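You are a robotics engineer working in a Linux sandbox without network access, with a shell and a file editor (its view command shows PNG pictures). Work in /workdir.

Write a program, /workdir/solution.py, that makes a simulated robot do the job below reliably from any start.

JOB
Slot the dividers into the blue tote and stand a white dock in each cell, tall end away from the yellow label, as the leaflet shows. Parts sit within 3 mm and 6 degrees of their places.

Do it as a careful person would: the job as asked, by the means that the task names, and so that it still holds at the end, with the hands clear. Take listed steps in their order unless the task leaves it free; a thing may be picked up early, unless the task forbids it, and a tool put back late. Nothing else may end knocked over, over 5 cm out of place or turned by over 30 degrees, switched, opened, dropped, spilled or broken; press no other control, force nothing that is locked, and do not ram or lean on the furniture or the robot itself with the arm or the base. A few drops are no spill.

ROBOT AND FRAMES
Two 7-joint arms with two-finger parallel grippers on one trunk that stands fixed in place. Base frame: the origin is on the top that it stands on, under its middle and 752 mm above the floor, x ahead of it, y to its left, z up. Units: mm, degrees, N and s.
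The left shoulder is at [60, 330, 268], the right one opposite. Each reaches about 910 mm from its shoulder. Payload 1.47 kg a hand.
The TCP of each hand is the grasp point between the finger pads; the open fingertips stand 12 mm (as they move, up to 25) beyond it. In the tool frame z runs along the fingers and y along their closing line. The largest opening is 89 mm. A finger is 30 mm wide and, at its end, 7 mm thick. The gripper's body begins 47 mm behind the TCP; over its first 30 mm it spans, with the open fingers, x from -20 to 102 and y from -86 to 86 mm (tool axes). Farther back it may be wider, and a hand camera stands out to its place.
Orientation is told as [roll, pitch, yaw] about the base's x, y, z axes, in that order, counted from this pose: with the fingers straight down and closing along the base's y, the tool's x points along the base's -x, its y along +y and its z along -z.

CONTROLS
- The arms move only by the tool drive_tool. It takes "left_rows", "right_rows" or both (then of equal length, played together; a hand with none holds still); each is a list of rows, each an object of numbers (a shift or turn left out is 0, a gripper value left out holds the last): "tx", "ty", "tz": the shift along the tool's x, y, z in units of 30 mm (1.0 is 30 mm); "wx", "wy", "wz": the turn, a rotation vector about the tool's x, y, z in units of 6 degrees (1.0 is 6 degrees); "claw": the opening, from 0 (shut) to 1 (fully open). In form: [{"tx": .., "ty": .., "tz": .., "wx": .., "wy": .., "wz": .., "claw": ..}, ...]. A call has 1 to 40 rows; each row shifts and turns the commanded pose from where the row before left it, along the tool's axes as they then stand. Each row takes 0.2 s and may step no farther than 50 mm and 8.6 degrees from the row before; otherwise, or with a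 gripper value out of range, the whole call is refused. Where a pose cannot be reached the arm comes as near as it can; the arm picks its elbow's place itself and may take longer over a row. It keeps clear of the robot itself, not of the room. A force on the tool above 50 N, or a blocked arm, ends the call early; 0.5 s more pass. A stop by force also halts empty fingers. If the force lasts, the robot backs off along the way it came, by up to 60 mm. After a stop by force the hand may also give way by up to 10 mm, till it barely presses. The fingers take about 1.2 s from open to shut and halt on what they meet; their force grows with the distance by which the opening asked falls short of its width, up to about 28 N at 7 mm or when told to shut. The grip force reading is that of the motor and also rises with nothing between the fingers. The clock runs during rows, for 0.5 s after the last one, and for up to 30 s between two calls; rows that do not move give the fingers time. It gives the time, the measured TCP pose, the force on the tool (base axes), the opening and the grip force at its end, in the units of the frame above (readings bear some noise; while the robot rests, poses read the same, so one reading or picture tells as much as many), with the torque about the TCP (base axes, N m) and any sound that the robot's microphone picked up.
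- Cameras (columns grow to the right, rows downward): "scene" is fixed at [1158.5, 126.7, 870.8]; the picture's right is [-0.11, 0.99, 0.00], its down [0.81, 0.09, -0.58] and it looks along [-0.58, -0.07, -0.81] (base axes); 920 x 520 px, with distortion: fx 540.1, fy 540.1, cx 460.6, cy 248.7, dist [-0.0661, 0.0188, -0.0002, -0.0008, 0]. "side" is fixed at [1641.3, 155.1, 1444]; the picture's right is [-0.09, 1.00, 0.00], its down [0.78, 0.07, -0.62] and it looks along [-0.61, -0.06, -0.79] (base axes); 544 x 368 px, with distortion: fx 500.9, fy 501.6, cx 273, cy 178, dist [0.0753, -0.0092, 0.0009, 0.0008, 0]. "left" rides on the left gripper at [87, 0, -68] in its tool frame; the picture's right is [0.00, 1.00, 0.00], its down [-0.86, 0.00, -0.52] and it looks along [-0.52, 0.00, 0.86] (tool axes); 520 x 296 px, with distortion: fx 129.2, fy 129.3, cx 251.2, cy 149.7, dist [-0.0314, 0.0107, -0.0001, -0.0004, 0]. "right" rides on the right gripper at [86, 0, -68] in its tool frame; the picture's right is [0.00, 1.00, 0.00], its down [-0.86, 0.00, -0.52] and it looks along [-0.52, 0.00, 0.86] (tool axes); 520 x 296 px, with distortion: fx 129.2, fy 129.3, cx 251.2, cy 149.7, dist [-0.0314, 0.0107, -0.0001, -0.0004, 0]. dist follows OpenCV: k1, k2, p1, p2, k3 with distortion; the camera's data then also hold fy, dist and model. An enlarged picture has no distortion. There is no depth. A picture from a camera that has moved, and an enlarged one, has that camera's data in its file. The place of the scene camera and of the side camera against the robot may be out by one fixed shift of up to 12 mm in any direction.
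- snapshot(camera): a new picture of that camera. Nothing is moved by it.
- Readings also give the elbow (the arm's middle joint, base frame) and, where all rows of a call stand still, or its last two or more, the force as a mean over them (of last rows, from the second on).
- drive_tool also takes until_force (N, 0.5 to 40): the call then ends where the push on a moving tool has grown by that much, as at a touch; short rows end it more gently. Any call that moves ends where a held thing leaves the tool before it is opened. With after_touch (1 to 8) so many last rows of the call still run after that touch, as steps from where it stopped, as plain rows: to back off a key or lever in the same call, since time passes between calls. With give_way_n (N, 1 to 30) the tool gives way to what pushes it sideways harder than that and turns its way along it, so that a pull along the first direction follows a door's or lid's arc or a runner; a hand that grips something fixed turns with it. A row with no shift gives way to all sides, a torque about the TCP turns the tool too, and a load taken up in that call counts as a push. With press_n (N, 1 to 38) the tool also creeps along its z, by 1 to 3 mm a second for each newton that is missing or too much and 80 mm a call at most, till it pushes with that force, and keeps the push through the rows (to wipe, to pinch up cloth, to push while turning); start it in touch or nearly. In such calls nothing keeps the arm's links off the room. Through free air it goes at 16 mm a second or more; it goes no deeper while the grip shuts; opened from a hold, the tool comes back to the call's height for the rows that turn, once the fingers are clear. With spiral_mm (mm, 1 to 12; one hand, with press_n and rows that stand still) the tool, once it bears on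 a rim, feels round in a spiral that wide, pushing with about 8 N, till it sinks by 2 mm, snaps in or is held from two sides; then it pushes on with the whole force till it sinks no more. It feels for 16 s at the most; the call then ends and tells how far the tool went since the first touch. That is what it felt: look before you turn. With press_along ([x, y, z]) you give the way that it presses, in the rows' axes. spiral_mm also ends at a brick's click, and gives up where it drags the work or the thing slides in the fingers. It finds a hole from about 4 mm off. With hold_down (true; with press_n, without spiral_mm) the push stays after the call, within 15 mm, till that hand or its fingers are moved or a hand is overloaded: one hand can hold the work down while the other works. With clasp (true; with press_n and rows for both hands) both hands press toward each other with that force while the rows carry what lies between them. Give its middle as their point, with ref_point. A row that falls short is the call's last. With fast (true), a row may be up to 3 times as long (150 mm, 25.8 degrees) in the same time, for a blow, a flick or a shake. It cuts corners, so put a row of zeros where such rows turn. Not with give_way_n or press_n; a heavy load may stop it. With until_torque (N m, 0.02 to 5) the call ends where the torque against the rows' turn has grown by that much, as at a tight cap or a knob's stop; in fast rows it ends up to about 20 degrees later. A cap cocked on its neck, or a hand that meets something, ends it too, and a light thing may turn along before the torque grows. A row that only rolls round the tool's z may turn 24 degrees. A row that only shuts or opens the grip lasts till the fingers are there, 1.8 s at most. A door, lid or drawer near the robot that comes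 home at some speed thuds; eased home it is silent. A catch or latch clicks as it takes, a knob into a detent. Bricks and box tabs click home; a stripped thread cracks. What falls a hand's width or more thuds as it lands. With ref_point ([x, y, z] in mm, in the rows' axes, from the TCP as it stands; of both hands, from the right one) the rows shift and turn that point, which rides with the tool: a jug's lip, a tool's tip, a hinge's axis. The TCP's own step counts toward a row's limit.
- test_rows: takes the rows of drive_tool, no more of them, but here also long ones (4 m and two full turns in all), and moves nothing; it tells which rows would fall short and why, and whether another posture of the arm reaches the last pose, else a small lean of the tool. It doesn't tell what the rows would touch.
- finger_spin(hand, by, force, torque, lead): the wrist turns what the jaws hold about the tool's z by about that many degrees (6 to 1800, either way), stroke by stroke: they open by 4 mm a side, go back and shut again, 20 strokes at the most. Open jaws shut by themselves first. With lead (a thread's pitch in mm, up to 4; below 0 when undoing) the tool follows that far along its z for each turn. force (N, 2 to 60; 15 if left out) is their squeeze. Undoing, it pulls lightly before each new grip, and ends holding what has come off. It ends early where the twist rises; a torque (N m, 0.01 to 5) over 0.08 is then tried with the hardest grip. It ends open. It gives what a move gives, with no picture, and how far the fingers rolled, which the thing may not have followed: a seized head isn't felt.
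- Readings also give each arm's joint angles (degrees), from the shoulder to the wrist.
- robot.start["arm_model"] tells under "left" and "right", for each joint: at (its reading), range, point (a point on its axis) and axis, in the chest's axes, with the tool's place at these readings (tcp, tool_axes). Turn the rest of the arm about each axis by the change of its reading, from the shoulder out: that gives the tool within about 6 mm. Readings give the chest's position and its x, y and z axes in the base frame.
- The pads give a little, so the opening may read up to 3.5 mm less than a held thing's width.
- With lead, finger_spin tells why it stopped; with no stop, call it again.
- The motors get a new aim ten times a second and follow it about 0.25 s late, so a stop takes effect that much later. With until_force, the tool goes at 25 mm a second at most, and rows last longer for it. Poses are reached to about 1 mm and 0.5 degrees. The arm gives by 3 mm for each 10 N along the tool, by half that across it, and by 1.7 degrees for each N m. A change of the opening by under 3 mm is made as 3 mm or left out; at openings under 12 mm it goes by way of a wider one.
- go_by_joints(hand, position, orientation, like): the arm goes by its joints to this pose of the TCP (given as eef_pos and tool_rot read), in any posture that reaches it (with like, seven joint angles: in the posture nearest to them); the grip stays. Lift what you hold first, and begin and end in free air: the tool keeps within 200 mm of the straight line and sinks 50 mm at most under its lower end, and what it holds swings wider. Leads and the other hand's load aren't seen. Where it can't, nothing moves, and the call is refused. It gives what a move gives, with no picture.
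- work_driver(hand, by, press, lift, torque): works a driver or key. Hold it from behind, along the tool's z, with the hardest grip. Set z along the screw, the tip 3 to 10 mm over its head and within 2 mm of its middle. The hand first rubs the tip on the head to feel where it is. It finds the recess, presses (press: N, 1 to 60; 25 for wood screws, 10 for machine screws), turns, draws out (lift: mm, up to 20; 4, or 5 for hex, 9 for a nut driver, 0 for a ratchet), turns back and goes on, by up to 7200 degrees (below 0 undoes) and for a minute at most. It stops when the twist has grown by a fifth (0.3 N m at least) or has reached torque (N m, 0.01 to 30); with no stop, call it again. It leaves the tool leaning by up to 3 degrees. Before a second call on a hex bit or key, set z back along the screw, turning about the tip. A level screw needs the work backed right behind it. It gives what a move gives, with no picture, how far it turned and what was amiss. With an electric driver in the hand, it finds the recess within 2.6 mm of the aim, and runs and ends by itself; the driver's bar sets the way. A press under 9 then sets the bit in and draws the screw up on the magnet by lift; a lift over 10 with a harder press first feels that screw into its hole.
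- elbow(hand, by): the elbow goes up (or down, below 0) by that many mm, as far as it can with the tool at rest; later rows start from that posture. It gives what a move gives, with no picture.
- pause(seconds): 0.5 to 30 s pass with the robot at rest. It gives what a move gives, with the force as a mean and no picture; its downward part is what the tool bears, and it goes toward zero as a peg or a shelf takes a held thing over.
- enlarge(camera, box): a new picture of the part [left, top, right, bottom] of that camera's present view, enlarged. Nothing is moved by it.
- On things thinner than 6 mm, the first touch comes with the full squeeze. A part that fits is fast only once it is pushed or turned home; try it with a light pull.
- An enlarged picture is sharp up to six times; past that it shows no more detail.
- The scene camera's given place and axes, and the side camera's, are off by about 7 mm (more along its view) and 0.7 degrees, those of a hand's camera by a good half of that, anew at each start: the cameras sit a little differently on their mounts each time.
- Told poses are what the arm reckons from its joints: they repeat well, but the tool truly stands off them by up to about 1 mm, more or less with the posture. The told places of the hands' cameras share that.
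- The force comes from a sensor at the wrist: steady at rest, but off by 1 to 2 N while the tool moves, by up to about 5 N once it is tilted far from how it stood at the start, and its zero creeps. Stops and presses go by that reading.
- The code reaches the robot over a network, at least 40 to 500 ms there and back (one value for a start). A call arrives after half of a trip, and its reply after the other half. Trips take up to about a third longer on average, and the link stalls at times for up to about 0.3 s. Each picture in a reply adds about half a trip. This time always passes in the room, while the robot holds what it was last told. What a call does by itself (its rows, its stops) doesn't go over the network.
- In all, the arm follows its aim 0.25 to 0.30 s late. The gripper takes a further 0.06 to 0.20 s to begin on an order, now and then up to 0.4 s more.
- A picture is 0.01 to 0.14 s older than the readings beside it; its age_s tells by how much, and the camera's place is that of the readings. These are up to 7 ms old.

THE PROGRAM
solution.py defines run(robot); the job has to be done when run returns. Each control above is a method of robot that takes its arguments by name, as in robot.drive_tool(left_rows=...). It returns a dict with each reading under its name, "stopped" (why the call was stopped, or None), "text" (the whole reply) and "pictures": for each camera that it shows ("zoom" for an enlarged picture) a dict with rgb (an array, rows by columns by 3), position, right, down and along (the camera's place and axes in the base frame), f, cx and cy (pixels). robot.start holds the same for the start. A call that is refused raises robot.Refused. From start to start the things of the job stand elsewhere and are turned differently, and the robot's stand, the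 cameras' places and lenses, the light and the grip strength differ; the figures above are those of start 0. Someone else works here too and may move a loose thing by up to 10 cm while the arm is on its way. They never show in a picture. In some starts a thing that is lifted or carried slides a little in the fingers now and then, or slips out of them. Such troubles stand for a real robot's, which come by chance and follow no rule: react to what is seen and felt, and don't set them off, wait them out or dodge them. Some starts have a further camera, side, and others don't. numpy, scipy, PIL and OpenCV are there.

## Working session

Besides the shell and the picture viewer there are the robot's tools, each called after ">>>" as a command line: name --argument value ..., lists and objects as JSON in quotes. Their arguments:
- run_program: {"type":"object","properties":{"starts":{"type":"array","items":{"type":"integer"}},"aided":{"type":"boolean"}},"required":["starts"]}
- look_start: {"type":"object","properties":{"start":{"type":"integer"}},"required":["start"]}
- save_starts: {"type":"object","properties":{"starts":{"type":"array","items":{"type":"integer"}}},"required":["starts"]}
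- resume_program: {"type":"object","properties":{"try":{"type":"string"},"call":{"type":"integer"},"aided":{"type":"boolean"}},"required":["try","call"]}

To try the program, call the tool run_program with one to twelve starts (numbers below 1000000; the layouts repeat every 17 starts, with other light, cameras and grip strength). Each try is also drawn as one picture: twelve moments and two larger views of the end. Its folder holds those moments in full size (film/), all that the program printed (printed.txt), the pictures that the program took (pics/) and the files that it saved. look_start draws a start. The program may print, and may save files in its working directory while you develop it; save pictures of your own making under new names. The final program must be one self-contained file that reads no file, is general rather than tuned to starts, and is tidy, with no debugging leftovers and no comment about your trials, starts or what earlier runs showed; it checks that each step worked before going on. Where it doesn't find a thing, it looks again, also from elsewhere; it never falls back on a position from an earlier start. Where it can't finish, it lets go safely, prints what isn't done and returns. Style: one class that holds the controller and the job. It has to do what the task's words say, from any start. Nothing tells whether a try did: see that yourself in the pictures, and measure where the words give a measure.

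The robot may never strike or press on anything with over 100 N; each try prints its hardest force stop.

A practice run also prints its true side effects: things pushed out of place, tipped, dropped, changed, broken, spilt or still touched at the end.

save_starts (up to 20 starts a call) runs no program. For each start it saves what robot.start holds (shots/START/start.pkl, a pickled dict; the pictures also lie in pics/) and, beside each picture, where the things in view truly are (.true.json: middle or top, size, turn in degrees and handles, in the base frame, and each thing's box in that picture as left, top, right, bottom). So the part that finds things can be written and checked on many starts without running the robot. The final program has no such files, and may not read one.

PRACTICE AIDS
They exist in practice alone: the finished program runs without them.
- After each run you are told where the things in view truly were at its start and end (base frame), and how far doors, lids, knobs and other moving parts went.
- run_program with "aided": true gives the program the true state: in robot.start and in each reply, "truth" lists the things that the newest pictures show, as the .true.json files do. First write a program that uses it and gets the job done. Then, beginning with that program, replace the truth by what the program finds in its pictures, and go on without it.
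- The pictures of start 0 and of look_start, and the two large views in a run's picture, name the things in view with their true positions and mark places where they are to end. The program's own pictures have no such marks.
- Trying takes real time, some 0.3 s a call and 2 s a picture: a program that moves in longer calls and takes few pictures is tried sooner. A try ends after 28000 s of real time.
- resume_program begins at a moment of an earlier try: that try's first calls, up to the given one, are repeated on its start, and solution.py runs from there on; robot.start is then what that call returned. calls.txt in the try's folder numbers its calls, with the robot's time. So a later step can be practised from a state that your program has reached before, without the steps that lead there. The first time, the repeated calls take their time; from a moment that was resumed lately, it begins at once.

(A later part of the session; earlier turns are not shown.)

```bash
cd /workdir && wc -l src/*.py dev.py && cat build.sh
```

```text
  214 src/a_geom.py
  226 src/b_vision.py
   93 src/c_arm.py
   60 src/d_grasps.py
  365 src/e_job.py
  394 src/f_job.py
   93 dev.py
 1445 total
#!/bin/sh
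# build.sh [extra files...] : core.py = all parts; solution.py = core + extras (dev.py for logging)
cd /workdir; cat src/*.py > core.py; cat core.py "$@" > solution.py; python3 -c "import solution"
```

```bash
cd /workdir && cat src/a_geom.py src/d_grasps.py
```

```text
"""Fills the blue tote with its dividers and docks, in the order of the leaflet.

Lengths are in mm and angles in degrees; a pose is a 4 x 4 matrix. The tote's frame has its origin on the
mat under the tote's middle, y pointing away from the yellow label and z up.
"""
from contextlib import suppress
from itertools import chain, combinations, groupby, product
from types import SimpleNamespace

import cv2
import numpy as np
from scipy.ndimage import gaussian_filter1d, map_coordinates
from scipy.spatial.distance import cdist
from scipy.spatial.transform import Rotation

X, Y, Z = np.eye(3)


# ---------------------------------------------------------------- poses

def unit(vectors):
    return vectors / (np.linalg.norm(vectors, axis=-1, keepdims=True) + 1e-12)


def shift(offset):
    pose = np.eye(4)
    pose[:3, 3] = offset
    return pose


def turn(axis, degrees):
    pose = np.eye(4)
    pose[:3, :3] = cv2.Rodrigues(axis * np.radians(degrees))[0]
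    return pose


def motion(steps):
    """The pose, or poses, for steps of [x, y, z, rotation vector]."""
    steps = np.asarray(steps, float)
    poses = np.tile(np.eye(4), steps.shape[:-1] + (1, 1))
    poses[..., :3, :3] = Rotation.from_rotvec(steps[..., 3:], degrees=True).as_matrix()
    poses[..., :3, 3] = steps[..., :3]
    return poses


def inverse(pose):
    return np.linalg.inv(pose)


def step_between(pose, other):
    """The step, in the axes of pose, that leads to other."""
    relative = inverse(pose) @ other
    return np.r_[relative[:3, 3], Rotation.from_matrix(relative[:3, :3]).as_rotvec(degrees=True)]


def apart(pose, other):
    """The distance and the angle between two poses."""
    step = step_between(pose, other)
    return np.linalg.norm(step[:3]), np.linalg.norm(step[3:])


def placed(poses, points):
    return points @ np.swapaxes(poses[..., :3, :3], -1, -2) + poses[..., None, :3, 3]


def upward(direction):
    """The least turn that makes a direction point up."""
    axis = np.cross(direction, Z)
    return turn(unit(axis) if axis.any() else X, np.degrees(np.arccos(np.clip(direction[2], -1, 1))))


# ---------------------------------------------------------------- shapes

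def box(x, y, z):
    return np.array(list(product(x, y, z)), float)


def face_planes(corners):
    """The planes [normal, offset] of a solid whose eight corners are ordered as box orders them."""
    planes = []
    for axis, side in product(range(3), range(2)):
        face = corners.reshape(2, 2, 2, 3).take(side, axis).reshape(4, 3)
        normal = unit(np.cross(face[3] - face[0], face[2] - face[1]))
        normal *= np.sign(normal @ (face.mean(0) - corners.mean(0)))
        planes.append(np.r_[normal, -normal @ face.mean(0)])
    return np.array(planes)


def edge(start, end, spacing, normal, outward, other_normal=0 * Z, other_outward=0 * Z):
    """Samples of an edge: point, direction and, for both its faces, the normal and the way off that face."""
    start, end = np.array(start, float), np.array(end, float)
    points = np.linspace(start, end, max(2, round(np.linalg.norm(end - start) / spacing) + 1))
    return [[point, unit(end - start), normal, outward, other_normal, other_outward] for point in points]


def solid_edges(corners, spacing, trim):
    """Samples of the twelve edges of a solid, kept trim away from its rounded corners."""
    normals, samples = face_planes(corners)[:, :3], []
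    for (first, second), i, j in product(combinations(range(3), 2), range(2), range(2)):
        start, end = corners.reshape(2, 2, 2, 3).take(j, second).take(i, first)
        inset = unit(end - start) * min(trim, 0.4 * np.linalg.norm(end - start))
        a, b = normals[2 * first + i], normals[2 * second + j]
        samples += edge(start + inset, end - inset, spacing, a, unit(b - a * (a @ b)), b, unit(a - b * (a @ b)))
    return samples


def shape(name, colour, corners, edges):
    return SimpleNamespace(name=name, colour=colour, corners=corners, planes=face_planes(corners),
                           edges=np.array(edges))


def dock_shape():
    """A tapered block about its middle, with a pocket in its sloping top at the tall end, +y."""
    corners = np.array([[side * x, y, z] for side in (-1, 1) for x, y, z in
                        ((22, -33, -23.5), (15.7, -29.8, 13.3), (22, 33, -23.5), (15.7, 29.7, 23))])
    rounded = np.clip(corners, (-21.8, -32.4, -22.5), (21.8, 32.4, 23))
    edges = [sample for sample in solid_edges(rounded, 4, 5) if abs(sample[1][2]) < 0.5]
    for sample in edges:
        sample[4] = sample[4] * (sample[4][2] > 0)  # The underside is as dark as the mat, so it never counts as seen.
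    for x, y, z in corners[1::2]:
        side, end = np.sign(x) * X, np.sign(y) * Y
        edges += edge(20.3 * side + 31.5 * end - 18 * Z, [x, y, z - 3] - side - end, 8,
                      side + 0.15 * Z, end, end + 0.1 * Z, side)
    edges += edge((-5.9, 5.5, 18.3), (-5.9, 20, 21), 1.3, Z, X) + edge((10, 5.5, 18.3), (10, 20, 21), 1.3, Z, -X)
    edges += edge((-3.5, 2.5, 17.8), (7.5, 2.5, 17.8), 1.3, Z, Y) + edge((-3.5, 23, 21.6), (7.5, 23, 21.6), 1.3, Z, -Y)
    return shape("dock", "white", corners, edges)


def divider_shape(name, length, notches, notch_side):
    """A strip about its middle, x along it and z toward the edge that ends on top."""
    corners = box((-length / 2, length / 2), (-1.2, 1.2), (-17, 17))
    edges = solid_edges(corners, 5, 3)
    for x, side, face in product(notches, (-1, 1), (-1, 1)):
        foot = (x + 1.8 * side) * X + 1.2 * face * Y
        edges += edge(foot + 2 * notch_side * Z, foot + 14 * notch_side * Z, 3, face * Y, -side * X)
    return shape(name, "tan", corners, edges)


def tote_shape():
    """The tote, known by its rim and its foot."""
    edges = []
    for out, along, half in ((X, Y, 105.1), (-X, Y, 105.1), (Y, X, 112.3), (-Y, X, 112.3)):
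        edges += edge(half * out + RIM * Z - 94 * along, half * out + RIM * Z + 94 * along, 6, Z, out)
        edges += edge(half * out - 80 * along, half * out + 80 * along, 6, out - 0.15 * Z, out - Z)
    return shape("tote", "blue", box((-105.1, 105.1), (-112.3, 112.3), (0, RIM)), edges)


def station_shape():
    """The tote together with the outline of its mat, which is less blue than the table."""
    edges = np.array([sample for sample in solid_edges(MAT, 8, 10) if abs(sample[1][2]) < 0.5])
    edges[:, [3, 5]] *= -1
    return shape("station", "blue", MAT, np.vstack([TOTE.edges, edges]))


def leaflet_shape():
    """The leaning board about the middle of its foot."""
    corners = placed(LEAFLET_LEAN, box((-209, 209), (0, 3), (3.5, 306.5)))
    return shape("leaflet", "white", corners, solid_edges(corners, 12, 5))


def fingers_shape():
    """The wide open fingers in the tool's frame, by the edges that the hand's camera sees."""
    edges = []
    for side in (-1, 1):
        edges += edge((-10, 44.45 * side, 11), (10, 44.45 * side, 11), 2, -side * Y, Z)
        edges += edge((-14.4, 44.45 * side, 5), (-14.4, 44.45 * side, -24), 2, -side * Y, -X)
        edges += edge((14, 47.5 * side, 12.1), (14, 50 * side, 12.1), 0.5, X, Z)
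        edges += edge((15, 52.2 * side, 7), (15, 52.2 * side, -1), 1, X, side * Y)
    return shape("fingers", "black", box((-15, 15), (-52, 52), (-30, 12)), edges)


NO_SOLIDS, NO_BALLS = np.zeros((0, 6, 4)), np.zeros((0, 4))
RIM, FLOOR, TABLE = 39.4, 4.0, -9.0
COLUMN, ROW = 51.4, 73.4
MAT = box((-359, 359), (-141.5, 157.2), (TABLE, 0))
LEAFLET_LEAN = turn(X, -29.7)
DOCK, TOTE, LEAFLET, FINGERS = dock_shape(), tote_shape(), leaflet_shape(), fingers_shape()
STATION = station_shape()
LONG = divider_shape("long divider", 216.6, (-ROW / 2, ROW / 2), 1)
CROSS = divider_shape("cross divider", 202.0, (-COLUMN, 0, COLUMN), -1)
KINDS = (LONG, CROSS, DOCK)
FLIPS = [turn(Y, roll) @ turn(Z, yaw) for roll, yaw in product(range(0, 360, 90), (0, 180))]
LEAFLET_STAND = box((-150, 150), (90, 200), (0, 150))
SHELF = box((-2000, -585), (-2000, -285), (-800, 2000))
LEVELS = [box((-2000, 2000), (-2000, 2000), (-60, TABLE)), MAT, box((-105, 105), (-112, 112), (TABLE, FLOOR))]
GROUND = LEVELS + [box((x + end - 9, x + end + 9), (y - 7, y + 7), (0, 11)) for end in (-78, 78)
                   for x, y in ((-240, 64), (-240, 102), (-240, 140), (240, 64), (240, 102))]
GROUND += [box((101.6 * side, 105.1 * side), (-112.3, 112.3), (0, RIM)) for side in (-1, 1)]
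GROUND += [box((-105.1, 105.1), (108.9 * side, 112.3 * side), (0, RIM)) for side in (-1, 1)]
PLACES = [(LONG, shift([column * COLUMN, 0, FLOOR + 17]) @ turn(Z, 90)) for column in (1, 0, -1)]
PLACES += [(CROSS, shift([0, row * ROW, FLOOR + 17])) for row in (0.5, -0.5)]
PLACES += [(DOCK, shift([column * COLUMN, row * ROW, FLOOR + 23.5]))
           for row, column in product((1, 0, -1), (-1.5, -0.5, 0.5, 1.5))]
DOCK_SPOTS = np.array([shift([x, y, 23.5]) @ turn(Z, yaw) for x, y, yaw in
                       product((-320, -245, -170, 170, 245, 320), (-95, -50, -5), range(0, 360, 90))])
DIVIDER_SPOTS = np.array([shift([0, y, RIM + 1.2]) @ turn(Z, yaw) @ turn(X, roll)
                          for y, yaw, roll in product((-60, 0), (0, 180), (90, -90))])


def clearances(balls, solids):
    """The gap between each ball [x, y, z, radius] and each solid, given by its six planes."""
    heights = np.einsum("bi,spi->bsp", balls[:, :3], solids[..., :3]) + solids[..., 3]
    return np.linalg.norm(np.maximum(heights, 0), axis=2) + np.minimum(heights.max(2), 0) - balls[:, 3:]


def balls_at(points, radius):
    return np.c_[points, np.full(len(points), radius)]


def has_room(dock_pose, solids):
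    """Whether a dock could be there, give or take a few mm."""
    return clearances(balls_at(placed(dock_pose, 0.8 * DOCK.edges[:, 0]), 1), solids).min() > 0


# ---------------------------------------------------------------- grasps

def grasp(cost, tips, along, closing, width, spare, press=0, draw=0):
    """A way to hold a thing, in its frame: where the fingertips are, how they point and how they close.

    The jaws come down opened by spare more than its width, go on by press to touch what it lies on,
    and draw back by draw when nearly shut.
    """
    tool = shift(tips - fingertip(width) * along)
    tool[:3, :3] = np.c_[np.cross(closing, along), closing, along]
    return SimpleNamespace(cost=cost, start=tool, held=tool, width=width, opening=width + spare, press=press, draw=draw)


def seating_grasps(kind, pose):
    """The grasps with which a thing can be put into its place, leaving room for the fingers there."""
    grasps = []
    if kind is DOCK:
        for side, lean, spare, height in product((1, -1), (0, 15, -15, 30, -30), (24, 12), (10.5, 14)):
            tips = (2 * height - 19) * Y + (height + 15 * abs(np.sin(np.radians(lean)))) * Z
            cost = abs(lean) / 4 - spare / 12 + 3 * (height - 10.5)
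            grasps.append(grasp(cost, tips, -turn(X, lean)[:3, 2], side * X, 35, spare))
        return grasps
    offsets = (12, 62, -62) if kind is LONG else (COLUMN / 2, -COLUMN / 2, 1.5 * COLUMN, -1.5 * COLUMN)
    for side, (rank, offset) in product((1, -1), enumerate(offsets)):
        grasps += [grasp(10 * rank - spare / 10, Z - side * offset * X, -Z, side * Y, 2.4, spare) for spare in (20, 12)]
        if abs(pose[2, 1]) > 0.99:
            # Slanting jaws reach round a divider that lies flat, and it turns between them as they shut.
            scoop = grasp(10 * rank + 20, -14 * Z - side * offset * X, -Z, side * Y, 2.4, 38, draw=15)
            scoop.start = turn(X, -45 * np.sign(pose[2, 1])) @ scoop.held @ shift(3 * Z)
            grasps.append(scoop)
    return grasps


def leaflet_grasps():
    """The grasps on the leaflet's top edge."""
    _, back, up = LEAFLET_LEAN[:3, :3].T
    return [grasp(abs(offset) / 10, offset * X + 283 * up + 1.5 * back, -up, side * back, 3, 50)
            for offset, side in product((0, 50, -50, 100, -100), (1, -1))]


def moving_grasps(kind, pose):
    """Further grasps, which serve only to bring a thing to where it can be taken properly."""
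    grasps = []
    if kind is not DOCK:
        down = -unit(pose[2, :3] * [0, 1, 1])
        through, (drop, span) = np.copysign(1, down[1]) * Y, np.abs(down[1:]) @ [[1.2, 34], [17, 2.4]]
        for side, offset in product((1, -1), range(-80, 81, 10)):
            grasps += [grasp(abs(offset) / 15 - depth / 2 - spare / 8, offset * X + depth * through, through,
                             side * Z, 34, spare) for depth, spare in product((9, 5), (18, 10))]
            if span > 18:
                grasps.append(grasp(abs(offset) / 15, offset * X + drop * down, down, side * np.cross(X, down),
                                    span, 12, press=1.5))
        return grasps
    for (closing, width), side, lean, depth in product(((X, 37), (Y, 61)), (1, -1), range(0, 360, 15), (4, -6, -12)):
        along = -turn(closing, lean)[:3, 2]
        cost = 12 * (1 + along @ pose[2, :3]) - depth / 2 + width / 12
        grasps.append(grasp(cost, 4 * pose[2, :3] + depth * along, along, side * closing, width, 26))
    return grasps
```

```bash
cd /workdir && cat src/e_job.py
```

```text
# ---------------------------------------------------------------- the controller and the job

HANDS = ("left", "right")
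HOVER, AMPLE_ROOM, MARGIN = 68, 8, 14
# The fingers don't fit into a cell, so a dock is let go just above the floor; it lands a little toward its tall end.
DOCK_RELEASE, DOCK_SKID = 5, 1.4
SEEN, PLAIN, SURE = 0.35, 0.43, 0.6


def lowest(kind, pose):
    return placed(pose, kind.corners)[:, 2].min()


def solid(kind, pose):
    return kind.planes @ inverse(pose)


def twins(kind, pose):
    """The poses in which a thing looks just as it does in this one."""
    return [pose] if kind is DOCK else [pose, pose @ turn(Z, 180)]


def lookalikes(kind, pose):
    """The poses that are easily taken for this one."""
    return [pose, pose @ turn(Z if kind is DOCK else X, 180)]


def resting(kind, face):
    """The poses in which a part lies with one face on the mat."""
    plane, yaws = kind.planes[face], range(0, 360, 6) if kind is DOCK else range(0, 180, 2)
    return np.array([shift(-plane[3] * Z) @ turn(Z, yaw) @ upward(-plane[:3]) for yaw in yaws])


def guesses(kind, frame, views, solids):
    """Batches of poses that a part may have round a frame: first upright, then fallen in ever less usual ways."""
    def matches(poses, count):
        return [pose for view in views[:2] for pose in match(kind, frame @ poses, view, 220, count)]

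    if kind is DOCK:
        yield [pose @ flip for pose in matches(resting(kind, 4), 8) for flip in FLIPS[:2]]
        lying = [pose for face in range(6) for pose in matches(resting(kind, face), 12)]
        yield sift([pose for pose in lying if has_room(pose, solids)], views, solids)
        yield sift(rummage(frame, views, solids), views, solids)
    else:
        yield matches(resting(kind, 4), 8)
        rolled = np.array([shift(25 * Z) @ turn(Z, yaw) @ turn(X, roll)
                           for yaw, roll in product(range(0, 180, 2), range(0, 180, 20))])
        yield [pose for guess in matches(rolled, 8)
               for pose in lookalikes(kind, locate(kind, guess, [10, 10, 10, 12, 5, 5], views, solids))]


def corner_gap(kind, pose, other):
    return np.linalg.norm(placed(pose, kind.corners) - placed(other, kind.corners), axis=1).max()


def settled(kind, pose):
    """A pose in the tote's frame, laid flat if it is about so on one level; or else None."""
    plane = kind.planes[np.argmin(kind.planes[:, :3] @ pose[2, :3])]
    flat = upward(-pose[:3, :3] @ plane[:3]) @ pose
    flat[:3, 3] = pose[:3, 3]
    feet = placed(flat, 0.9 * kind.corners[np.abs(kind.corners @ plane[:3] + plane[3]) < 1])[:, :2]
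    levels = {max(top[-1, 2] for top in LEVELS if (top[0, :2] < foot).all() and (foot < top[-1, :2]).all())
              for foot in feet}
    flat[2, 3] = max(levels) - plane[3]
    return flat if (len(levels) == 1 or kind is not DOCK) and corner_gap(kind, flat, pose) < 6 else None


def level_spread(pose, reach, angle):
    """The spread, in a thing's own axes, of its shifts and turns on a level."""
    up = np.abs(pose[2, :3])
    return np.r_[0.1 + reach * (1 - up), 0.05 + angle * up ** 2]


def fills(thing, place):
    """Whether a thing sits in a place. A divider's ends hide in the slots, so it is seen less well lengthwise."""
    limits = [2.6, 2.6, 6, 6, 6, 4.5] if place.kind is DOCK else [8, 2.4, 4, 8, 2, 1.2]
    return thing.kind is place.kind and any(
        np.linalg.norm((step_between(place.pose, pose) / limits).reshape(2, 3), axis=1).max() < 1
        for pose in twins(thing.kind, thing.pose))


def release_opening(width):
    return max(width + 7, 14)


def slide_spread(grip):
    """How far a held thing may be off: little along the jaws' closing line, and more where it can slide."""
    closing = np.abs(grip[:3, 1])
    return np.r_[3 - 2 * closing, 0.7 + 1.3 * closing]


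class TotePacker:
    """Sees, plans and moves. A step that fails raises RuntimeError, and the job goes on from a fresh look."""

    def __init__(self, robot):
        self.robot = robot
        self.readings = dict(robot.start)
        self.arms = {hand: arm_model(robot.start, hand) for hand in HANDS}
        self.mounts = {camera: np.zeros(6) for camera in robot.start["pictures"]}
        self.lenses = {camera: make_view(picture, camera, np.zeros(6), NO_BALLS)
                       for camera, picture in robot.start["pictures"].items()}
        self.on_tool = {hand: inverse(self.tool(hand)) @ self.lenses[hand].told for hand in HANDS}
        self.fixed_cameras = [camera for camera in self.lenses if camera not in HANDS]
        self.trunk = np.vstack([beads(0 * Z, 900 * Z, 45, 19)] +
                               [beads(arm.points[0] - 260 * Z, arm.points[0], 58, 7)
                                for arm in self.arms.values()])
        self.goals = {hand: self.tool(hand) for hand in HANDS}
        self.calibrations, self.rests = dict.fromkeys(HANDS, 0.0), {}
        self.tote, self.leaflet, self.leaflet_home, self.ground = None, None, None, NO_SOLIDS
        self.places, self.things, self.tried_grips = [], [], []
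        self.load = None

    # -------- readings and plain moves

    def call(self, control, **arguments):
        reply = getattr(self.robot, control)(**arguments)
        self.readings.update(reply)
        return reply

    def tool(self, hand):
        pose = shift(self.readings[hand + "_eef_pos"])
        pose[:3, :3] = Rotation.from_euler("xyz", self.readings[hand + "_tool_rot"], degrees=True).as_matrix()
        return pose @ FINGERS_DOWN

    def aim(self, hand):
        """The commanded pose, from which rows count: the tool stands a little off it, unless it was stopped."""
        step = step_between(self.tool(hand), self.goals[hand])
        return self.tool(hand) @ motion(0.7 * step * (np.abs(step).max() < 1.5))

    def joints(self, hand):
        return np.array(self.readings[hand + "_joint angles"])

    def opening(self, hand):
        return float(np.clip(self.readings[hand + "_opening"], 0, WIDEST))

    def set_jaws(self, hand, opening):
        self.call("drive_tool", **{hand + "_rows": [{"claw": min(float(opening) / WIDEST, 1.0)}, {}]})

    def glide(self, hand, goal, pace=5, force=15):
        """Moves the tool in a straight line, by pace mm a row, and tells whether it met less than that force."""
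        step = step_between(self.aim(hand), goal)
        self.goals[hand] = goal
        count = int(min(39, max(np.linalg.norm(step[:3]) / pace, np.linalg.norm(step[3:]) / 6))) + 1
        rows = []
        for index in range(count):
            way = step[:3] @ motion(step * index / count)[:3, :3]
            rows.append(dict(zip(("tx", "ty", "tz", "wx", "wy", "wz"), (np.r_[way / 30, step[3:] / 6] / count).tolist())))
        return not self.call("drive_tool", until_force=force, **{hand + "_rows": rows})["stopped"]

    # -------- keeping clear

    def solids(self, *without):
        """All that stands on the table, but for the leaflet and the things named."""
        things = [thing for thing in self.things if not any(thing is other for other in without)]
        return np.vstack([self.ground] + [solid(thing.kind, thing.pose)[None] for thing in things])

    def body(self, postures):
        """The trunk, and the arms in the postures given for their hands, as balls."""
        arms = (arm_balls(self.arms[hand], joints, hand_balls(self.opening(hand))) for hand, joints in postures.items())
        return np.vstack([self.trunk, *chain(*arms)])

    def furniture(self):
        return np.array([solid(LEAFLET, self.leaflet), face_planes(placed(self.leaflet, LEAFLET_STAND)),
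                         face_planes(placed(self.tote, SHELF))])

    def room(self, hand, postures, tool_balls, solids, margin=6):
        """The least clearance over some postures; beyond margin, that from furniture and robot counts a third."""
        other, furniture, least = HANDS[hand == "left"], self.furniture(), AMPLE_ROOM
        rest = self.body({other: self.rests[other]})
        for joints in postures:
            upper, lower = arm_balls(self.arms[hand], joints, tool_balls)
            wide = min((cdist(lower[:, :3], rest[:, :3]) - lower[:, 3:] - rest[:, 3]).min(),
                       clearances(np.vstack([upper, lower]), furniture).min())
            least = min(least, (wide - margin) / 3, clearances(lower, solids).min(initial=least) + 2, joints[1] + 55)
        return least

    def can_glide(self, hand, goal):
        joints = solve(self.arms[hand], goal, self.joints(hand))
        return joints is not None and self.room(hand, [joints], hand_balls(self.opening(hand)), NO_SOLIDS) > -1

    def route(self, hand, goal):
        """Postures that lead to the goal, drawn up toward the rest posture as far as the way needs it."""
        start, balls, solids = self.joints(hand), hand_balls(self.opening(hand)), self.solids()
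        if self.load:
            thing = self.load.thing
            outer = balls_at(thing.kind.edges[::3, 0], 0)
            balls, solids = np.vstack([balls, moved_balls(inverse(self.load.grip), outer)]), self.solids(thing)
        at_ends, best = self.room(hand, [start, goal], balls, solids), None
        pulls = [[0] + 5 * [share] + [0] for share in (0, 0.08, 0.2, 0.5, 1)] + [[1] + 5 * [0.2] + [0]]
        for shares in sorted(product(pulls, repeat=2), key=np.sum):
            stops = [start]
            for end, share in zip((start, goal, goal), shares + (0,)):
                stop = end + (self.rests[hand] - end) * share
                count = int(np.ceil(np.abs((stop - stops[-1]) * [1, 1, 1, 1, 1, 1, 0.3]).max() / 60))
                stops += list(np.linspace(stops[-1], stop, count + 1)[1:])
            room = self.room(hand, chain(*(np.linspace(a, b, 16) for a, b in zip(stops, stops[1:]))), balls, solids)
            if best is None or room > best.room + 0.3:
                best = SimpleNamespace(room=room, stops=stops[1:])
            if best.room > at_ends - 0.7:
                break
        if best.room < min(at_ends - 0.7, -1):
            raise RuntimeError(f"the {hand} arm has no free way")
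        return best.stops

    def swing(self, hand, joints, halvings=2):
        """Moves an arm by its joints; a way that the robot refuses is tried in halves."""
        pose = skeleton(self.arms[hand], joints)[0]
        angles = Rotation.from_matrix((pose @ FINGERS_DOWN)[:3, :3]).as_euler("xyz", degrees=True)
        try:
            self.call("go_by_joints", hand=hand, position=pose[:3, 3].tolist(), orientation=angles.tolist(),
                      like=joints.tolist())
        except self.robot.Refused:
            if not halvings:
                raise
            for stop in ((self.joints(hand) + joints) / 2, joints):
                self.swing(hand, stop, halvings - 1)
        self.goals[hand] = pose
        self.check_load()
        if max(apart(self.tool(hand), pose)) > 6:
            raise RuntimeError(f"the {hand} arm fell short of its goal")

    def travel(self, hand, goal):
        """Takes an arm through free air to a posture."""
        for joints in self.route(hand, goal):
            self.swing(hand, joints)

    def park(self, hand):
        if np.abs(self.joints(hand) - self.rests[hand]).max() > 15:
            self.travel(hand, self.rests[hand])

    def reach(self, hand, goal):
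        """Takes an arm to a posture, once the other one is out of its way."""
        self.park(HANDS[hand == "left"])
        self.travel(hand, goal)

    # -------- seeing

    def view(self, camera, points=None):
        """A new picture; given points, it is enlarged as far as it still shows them."""
        if points is None:
            picture = self.call("snapshot", camera=camera)["pictures"][camera]
        else:
            lens = self.lenses[camera]
            told = self.tool(camera) @ self.on_tool[camera] if camera in HANDS else lens.told
            lens.pose = told @ motion(self.mounts[camera])
            size = np.array(lens.rgb.shape[1::-1])
            pixels = np.clip(project(lens, points), 0, size)
            half = size / 2 * np.clip(((np.ptp(pixels, axis=0) + 24) / size).max(), 1 / 6, 0.9)
            middle = np.clip((pixels.min(0) + pixels.max(0)) / 2, half, size - half)
            part = np.r_[middle - half, middle + half].astype(int).tolist()
            picture = self.call("enlarge", camera=camera, box=part)["pictures"]["zoom"]
        return make_view(picture, camera, self.mounts[camera], self.body({hand: self.joints(hand) for hand in HANDS}))

    def anchor(self, view, kind, pose, spread):
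        """Corrects a view's pose by a shape whose pose is known, and tells how plainly it shows that shape."""
        solids = self.solids()
        found = (locate if spread[0] > 2 else search)(kind, pose, 1.5 * np.array(spread), [view], solids)
        found = polish(kind, found, spread, [view], solids, pose)
        plainness = score(kind, found, [view], solids)
        if plainness > SEEN:
            view.pose = pose @ inverse(found) @ view.pose
        return plainness

    def calibrate_hand(self, hand):
        """Finds from the open fingers how the hand's camera sits on its mount, unless that is well known."""
        if self.calibrations[hand] < 0.72:
            view = self.view(hand, placed(self.tool(hand), FINGERS.corners))
            plainness = self.anchor(view, FINGERS, self.tool(hand), [3, 3, 3, 0.25, 0.25, 0.25])
            if plainness > self.calibrations[hand]:
                self.calibrations[hand], self.mounts[hand] = plainness, step_between(view.told, view.pose)

    def calibrate_fixed(self, camera):
        """Finds from the tote and its mat how a fixed camera stands."""
        view = self.view(camera, placed(self.tote, MAT))
        self.anchor(view, STATION, self.tote, [14, 14, 14, 0.5, 0.5, 0.5])
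        self.mounts[camera] = step_between(view.told, view.pose)

    def go_look(self, point, distance, heading):
        """Brings a hand's camera over a point, looking about that way, and gives that hand."""
        ways = sorted((3 * abs(lean) + abs(yaw) + back + np.linalg.norm(self.arms[hand].points[0] - point) / 2,
                       hand, lean, yaw, back) for hand, lean, yaw, back in
                      product(HANDS, (0, 20, -20, 40, -40), range(-180, 180, 30), (0, 80)))
        best = None
        for cost, hand, lean, yaw, back in ways:
            if best and best.cost < cost:
                break
            aim = shift(point) @ turn(Z, heading + yaw) @ turn(Y, lean) @ FINGERS_DOWN
            joints = posture(self.arms[hand], aim @ shift([-10, 0, -distance - back]))
            room = 0 if joints is None else self.room(hand, [joints], hand_balls(WIDEST), self.solids(), MARGIN)
            cost += 3 * (AMPLE_ROOM - room) ** 2
            if room > 0 and (best is None or cost < best.cost):
                best = SimpleNamespace(cost=cost, hand=hand, joints=joints)
        if best is None:
            raise RuntimeError("no camera can be brought to where it is needed")
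        self.reach(best.hand, best.joints)
        self.set_jaws(best.hand, WIDEST)
        self.calibrate_hand(best.hand)
        return best.hand

    def heading(self):
        return np.degrees(np.arctan2(self.tote[1, 0], self.tote[0, 0]))

    def find_tote(self, view):
        """Looks for the tote and its label in a wide view, and tells whether they show."""
        turns = np.array([shift([500, 0, 4]) @ turn(Z, yaw) for yaw in range(0, 180, 3)])
        labels = np.vstack([box(range(-30, 31, 5), [-113], range(10, 31, 5)),
                            box(range(-30, 31, 5), range(-140, -119, 5), [0])])
        for pose in match(TOTE, turns, view, 600, 2):
            pose = search(TOTE, pose, [3, 3, 0, 0, 0, 1.5], [view], NO_SOLIDS)
            sides = np.array([pose @ turn(Z, yaw) for yaw in range(0, 360, 90)])
            yellow = np.sort(sample(channel(view, "yellow"), project(view, placed(sides, labels))))[:, -20:].mean(1)
            if yellow.max() > 20:
                self.tote = sides[yellow.argmax()]
                return True
        return False

    def measure_tote(self):
        """Measures the tote with a hand's camera from opposite sides, so that the camera's errors cancel."""
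        views = []
        for heading in (-90, 90, -90):
            hand = self.go_look(self.tote[:3, 3], 150, self.heading() + heading)
            views = views[-1:] + [self.view(hand, placed(self.tote, 1.25 * TOTE.corners))]
            self.tote = locate(TOTE, self.tote, [20, 20, 7, 0, 0, 1], views, NO_SOLIDS)
        self.tote = polish(TOTE, self.tote, [3, 3, 3, 0, 0, 1], views, NO_SOLIDS)
        if score(TOTE, self.tote, views, NO_SOLIDS) < SEEN:
            raise RuntimeError("the tote does not show from close by")

    def find_leaflet(self, views):
        """Finds the board behind the tote in the first view, and measures it in all of them."""
        steps = motion([[x, y, 0, 0, 0, yaw] for x, y, yaw in product(range(-30, 30, 6), range(-40, 41, 5), range(-12, 13))])
        poses = []
        for x in range(-240, 241, 60):
            middle = self.tote @ shift([x, 205, TABLE])
            fits = agreement(LEAFLET, middle @ steps, outlines(LEAFLET, middle, views[:1], NO_SOLIDS), 3)
            poses.append(search(LEAFLET, middle @ steps[fits.argmax()], [3, 3, 2, 0.3, 0.3, 0.7], views[:1], NO_SOLIDS))
        pose = max(poses, key=lambda pose: score(LEAFLET, pose, views[:1], NO_SOLIDS))
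        if score(LEAFLET, pose, views[:1], NO_SOLIDS) < SEEN:
            raise RuntimeError("the leaflet was not found")
        pose = self.tote @ motion(step_between(self.tote, pose) * [1, 1, 0, 0, 0, 1]) @ shift(TABLE * Z)
        pose = search(LEAFLET, pose, [3, 3, 0, 0, 0, 0.7], views, NO_SOLIDS)
        self.leaflet = polish(LEAFLET, pose, [3, 3, 0, 0, 0, 1], views, NO_SOLIDS)

    def find_workplace(self):
        """Finds the tote and the leaflet, clears the view and calibrates the cameras."""
        for hand in HANDS:
            self.glide(hand, shift(max(0, 340 - self.tool(hand)[2, 3]) * Z) @ self.tool(hand))
        view = next(filter(self.find_tote, map(self.view, self.fixed_cameras + list(HANDS))), None)
        if view is None:
            raise RuntimeError("the tote was not found")
        self.find_leaflet([view])
        for hand, arm in self.arms.items():
            x, y, _ = self.tote[:3, 3] - arm.points[0]
            toward = shift(arm.points[0]) @ turn(Z, np.degrees(np.arctan2(y, x)))
            self.rests[hand] = posture(arm, toward @ shift([230, 0, 250]) @ turn(Z, 90 * arm.sign) @ FINGERS_DOWN)
        self.measure_tote()
        for hand in HANDS:
            self.park(hand)
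            self.calibrate_hand(hand)
        for camera in self.fixed_cameras:
            self.calibrate_fixed(camera)
        self.find_leaflet([self.view(camera) for camera in self.lenses])
        self.leaflet_home = self.leaflet
        self.ground = np.array([face_planes(corners) for corners in GROUND]) @ inverse(self.tote)
        self.places = [SimpleNamespace(kind=kind, pose=self.tote @ pose) for kind, pose in PLACES]
```

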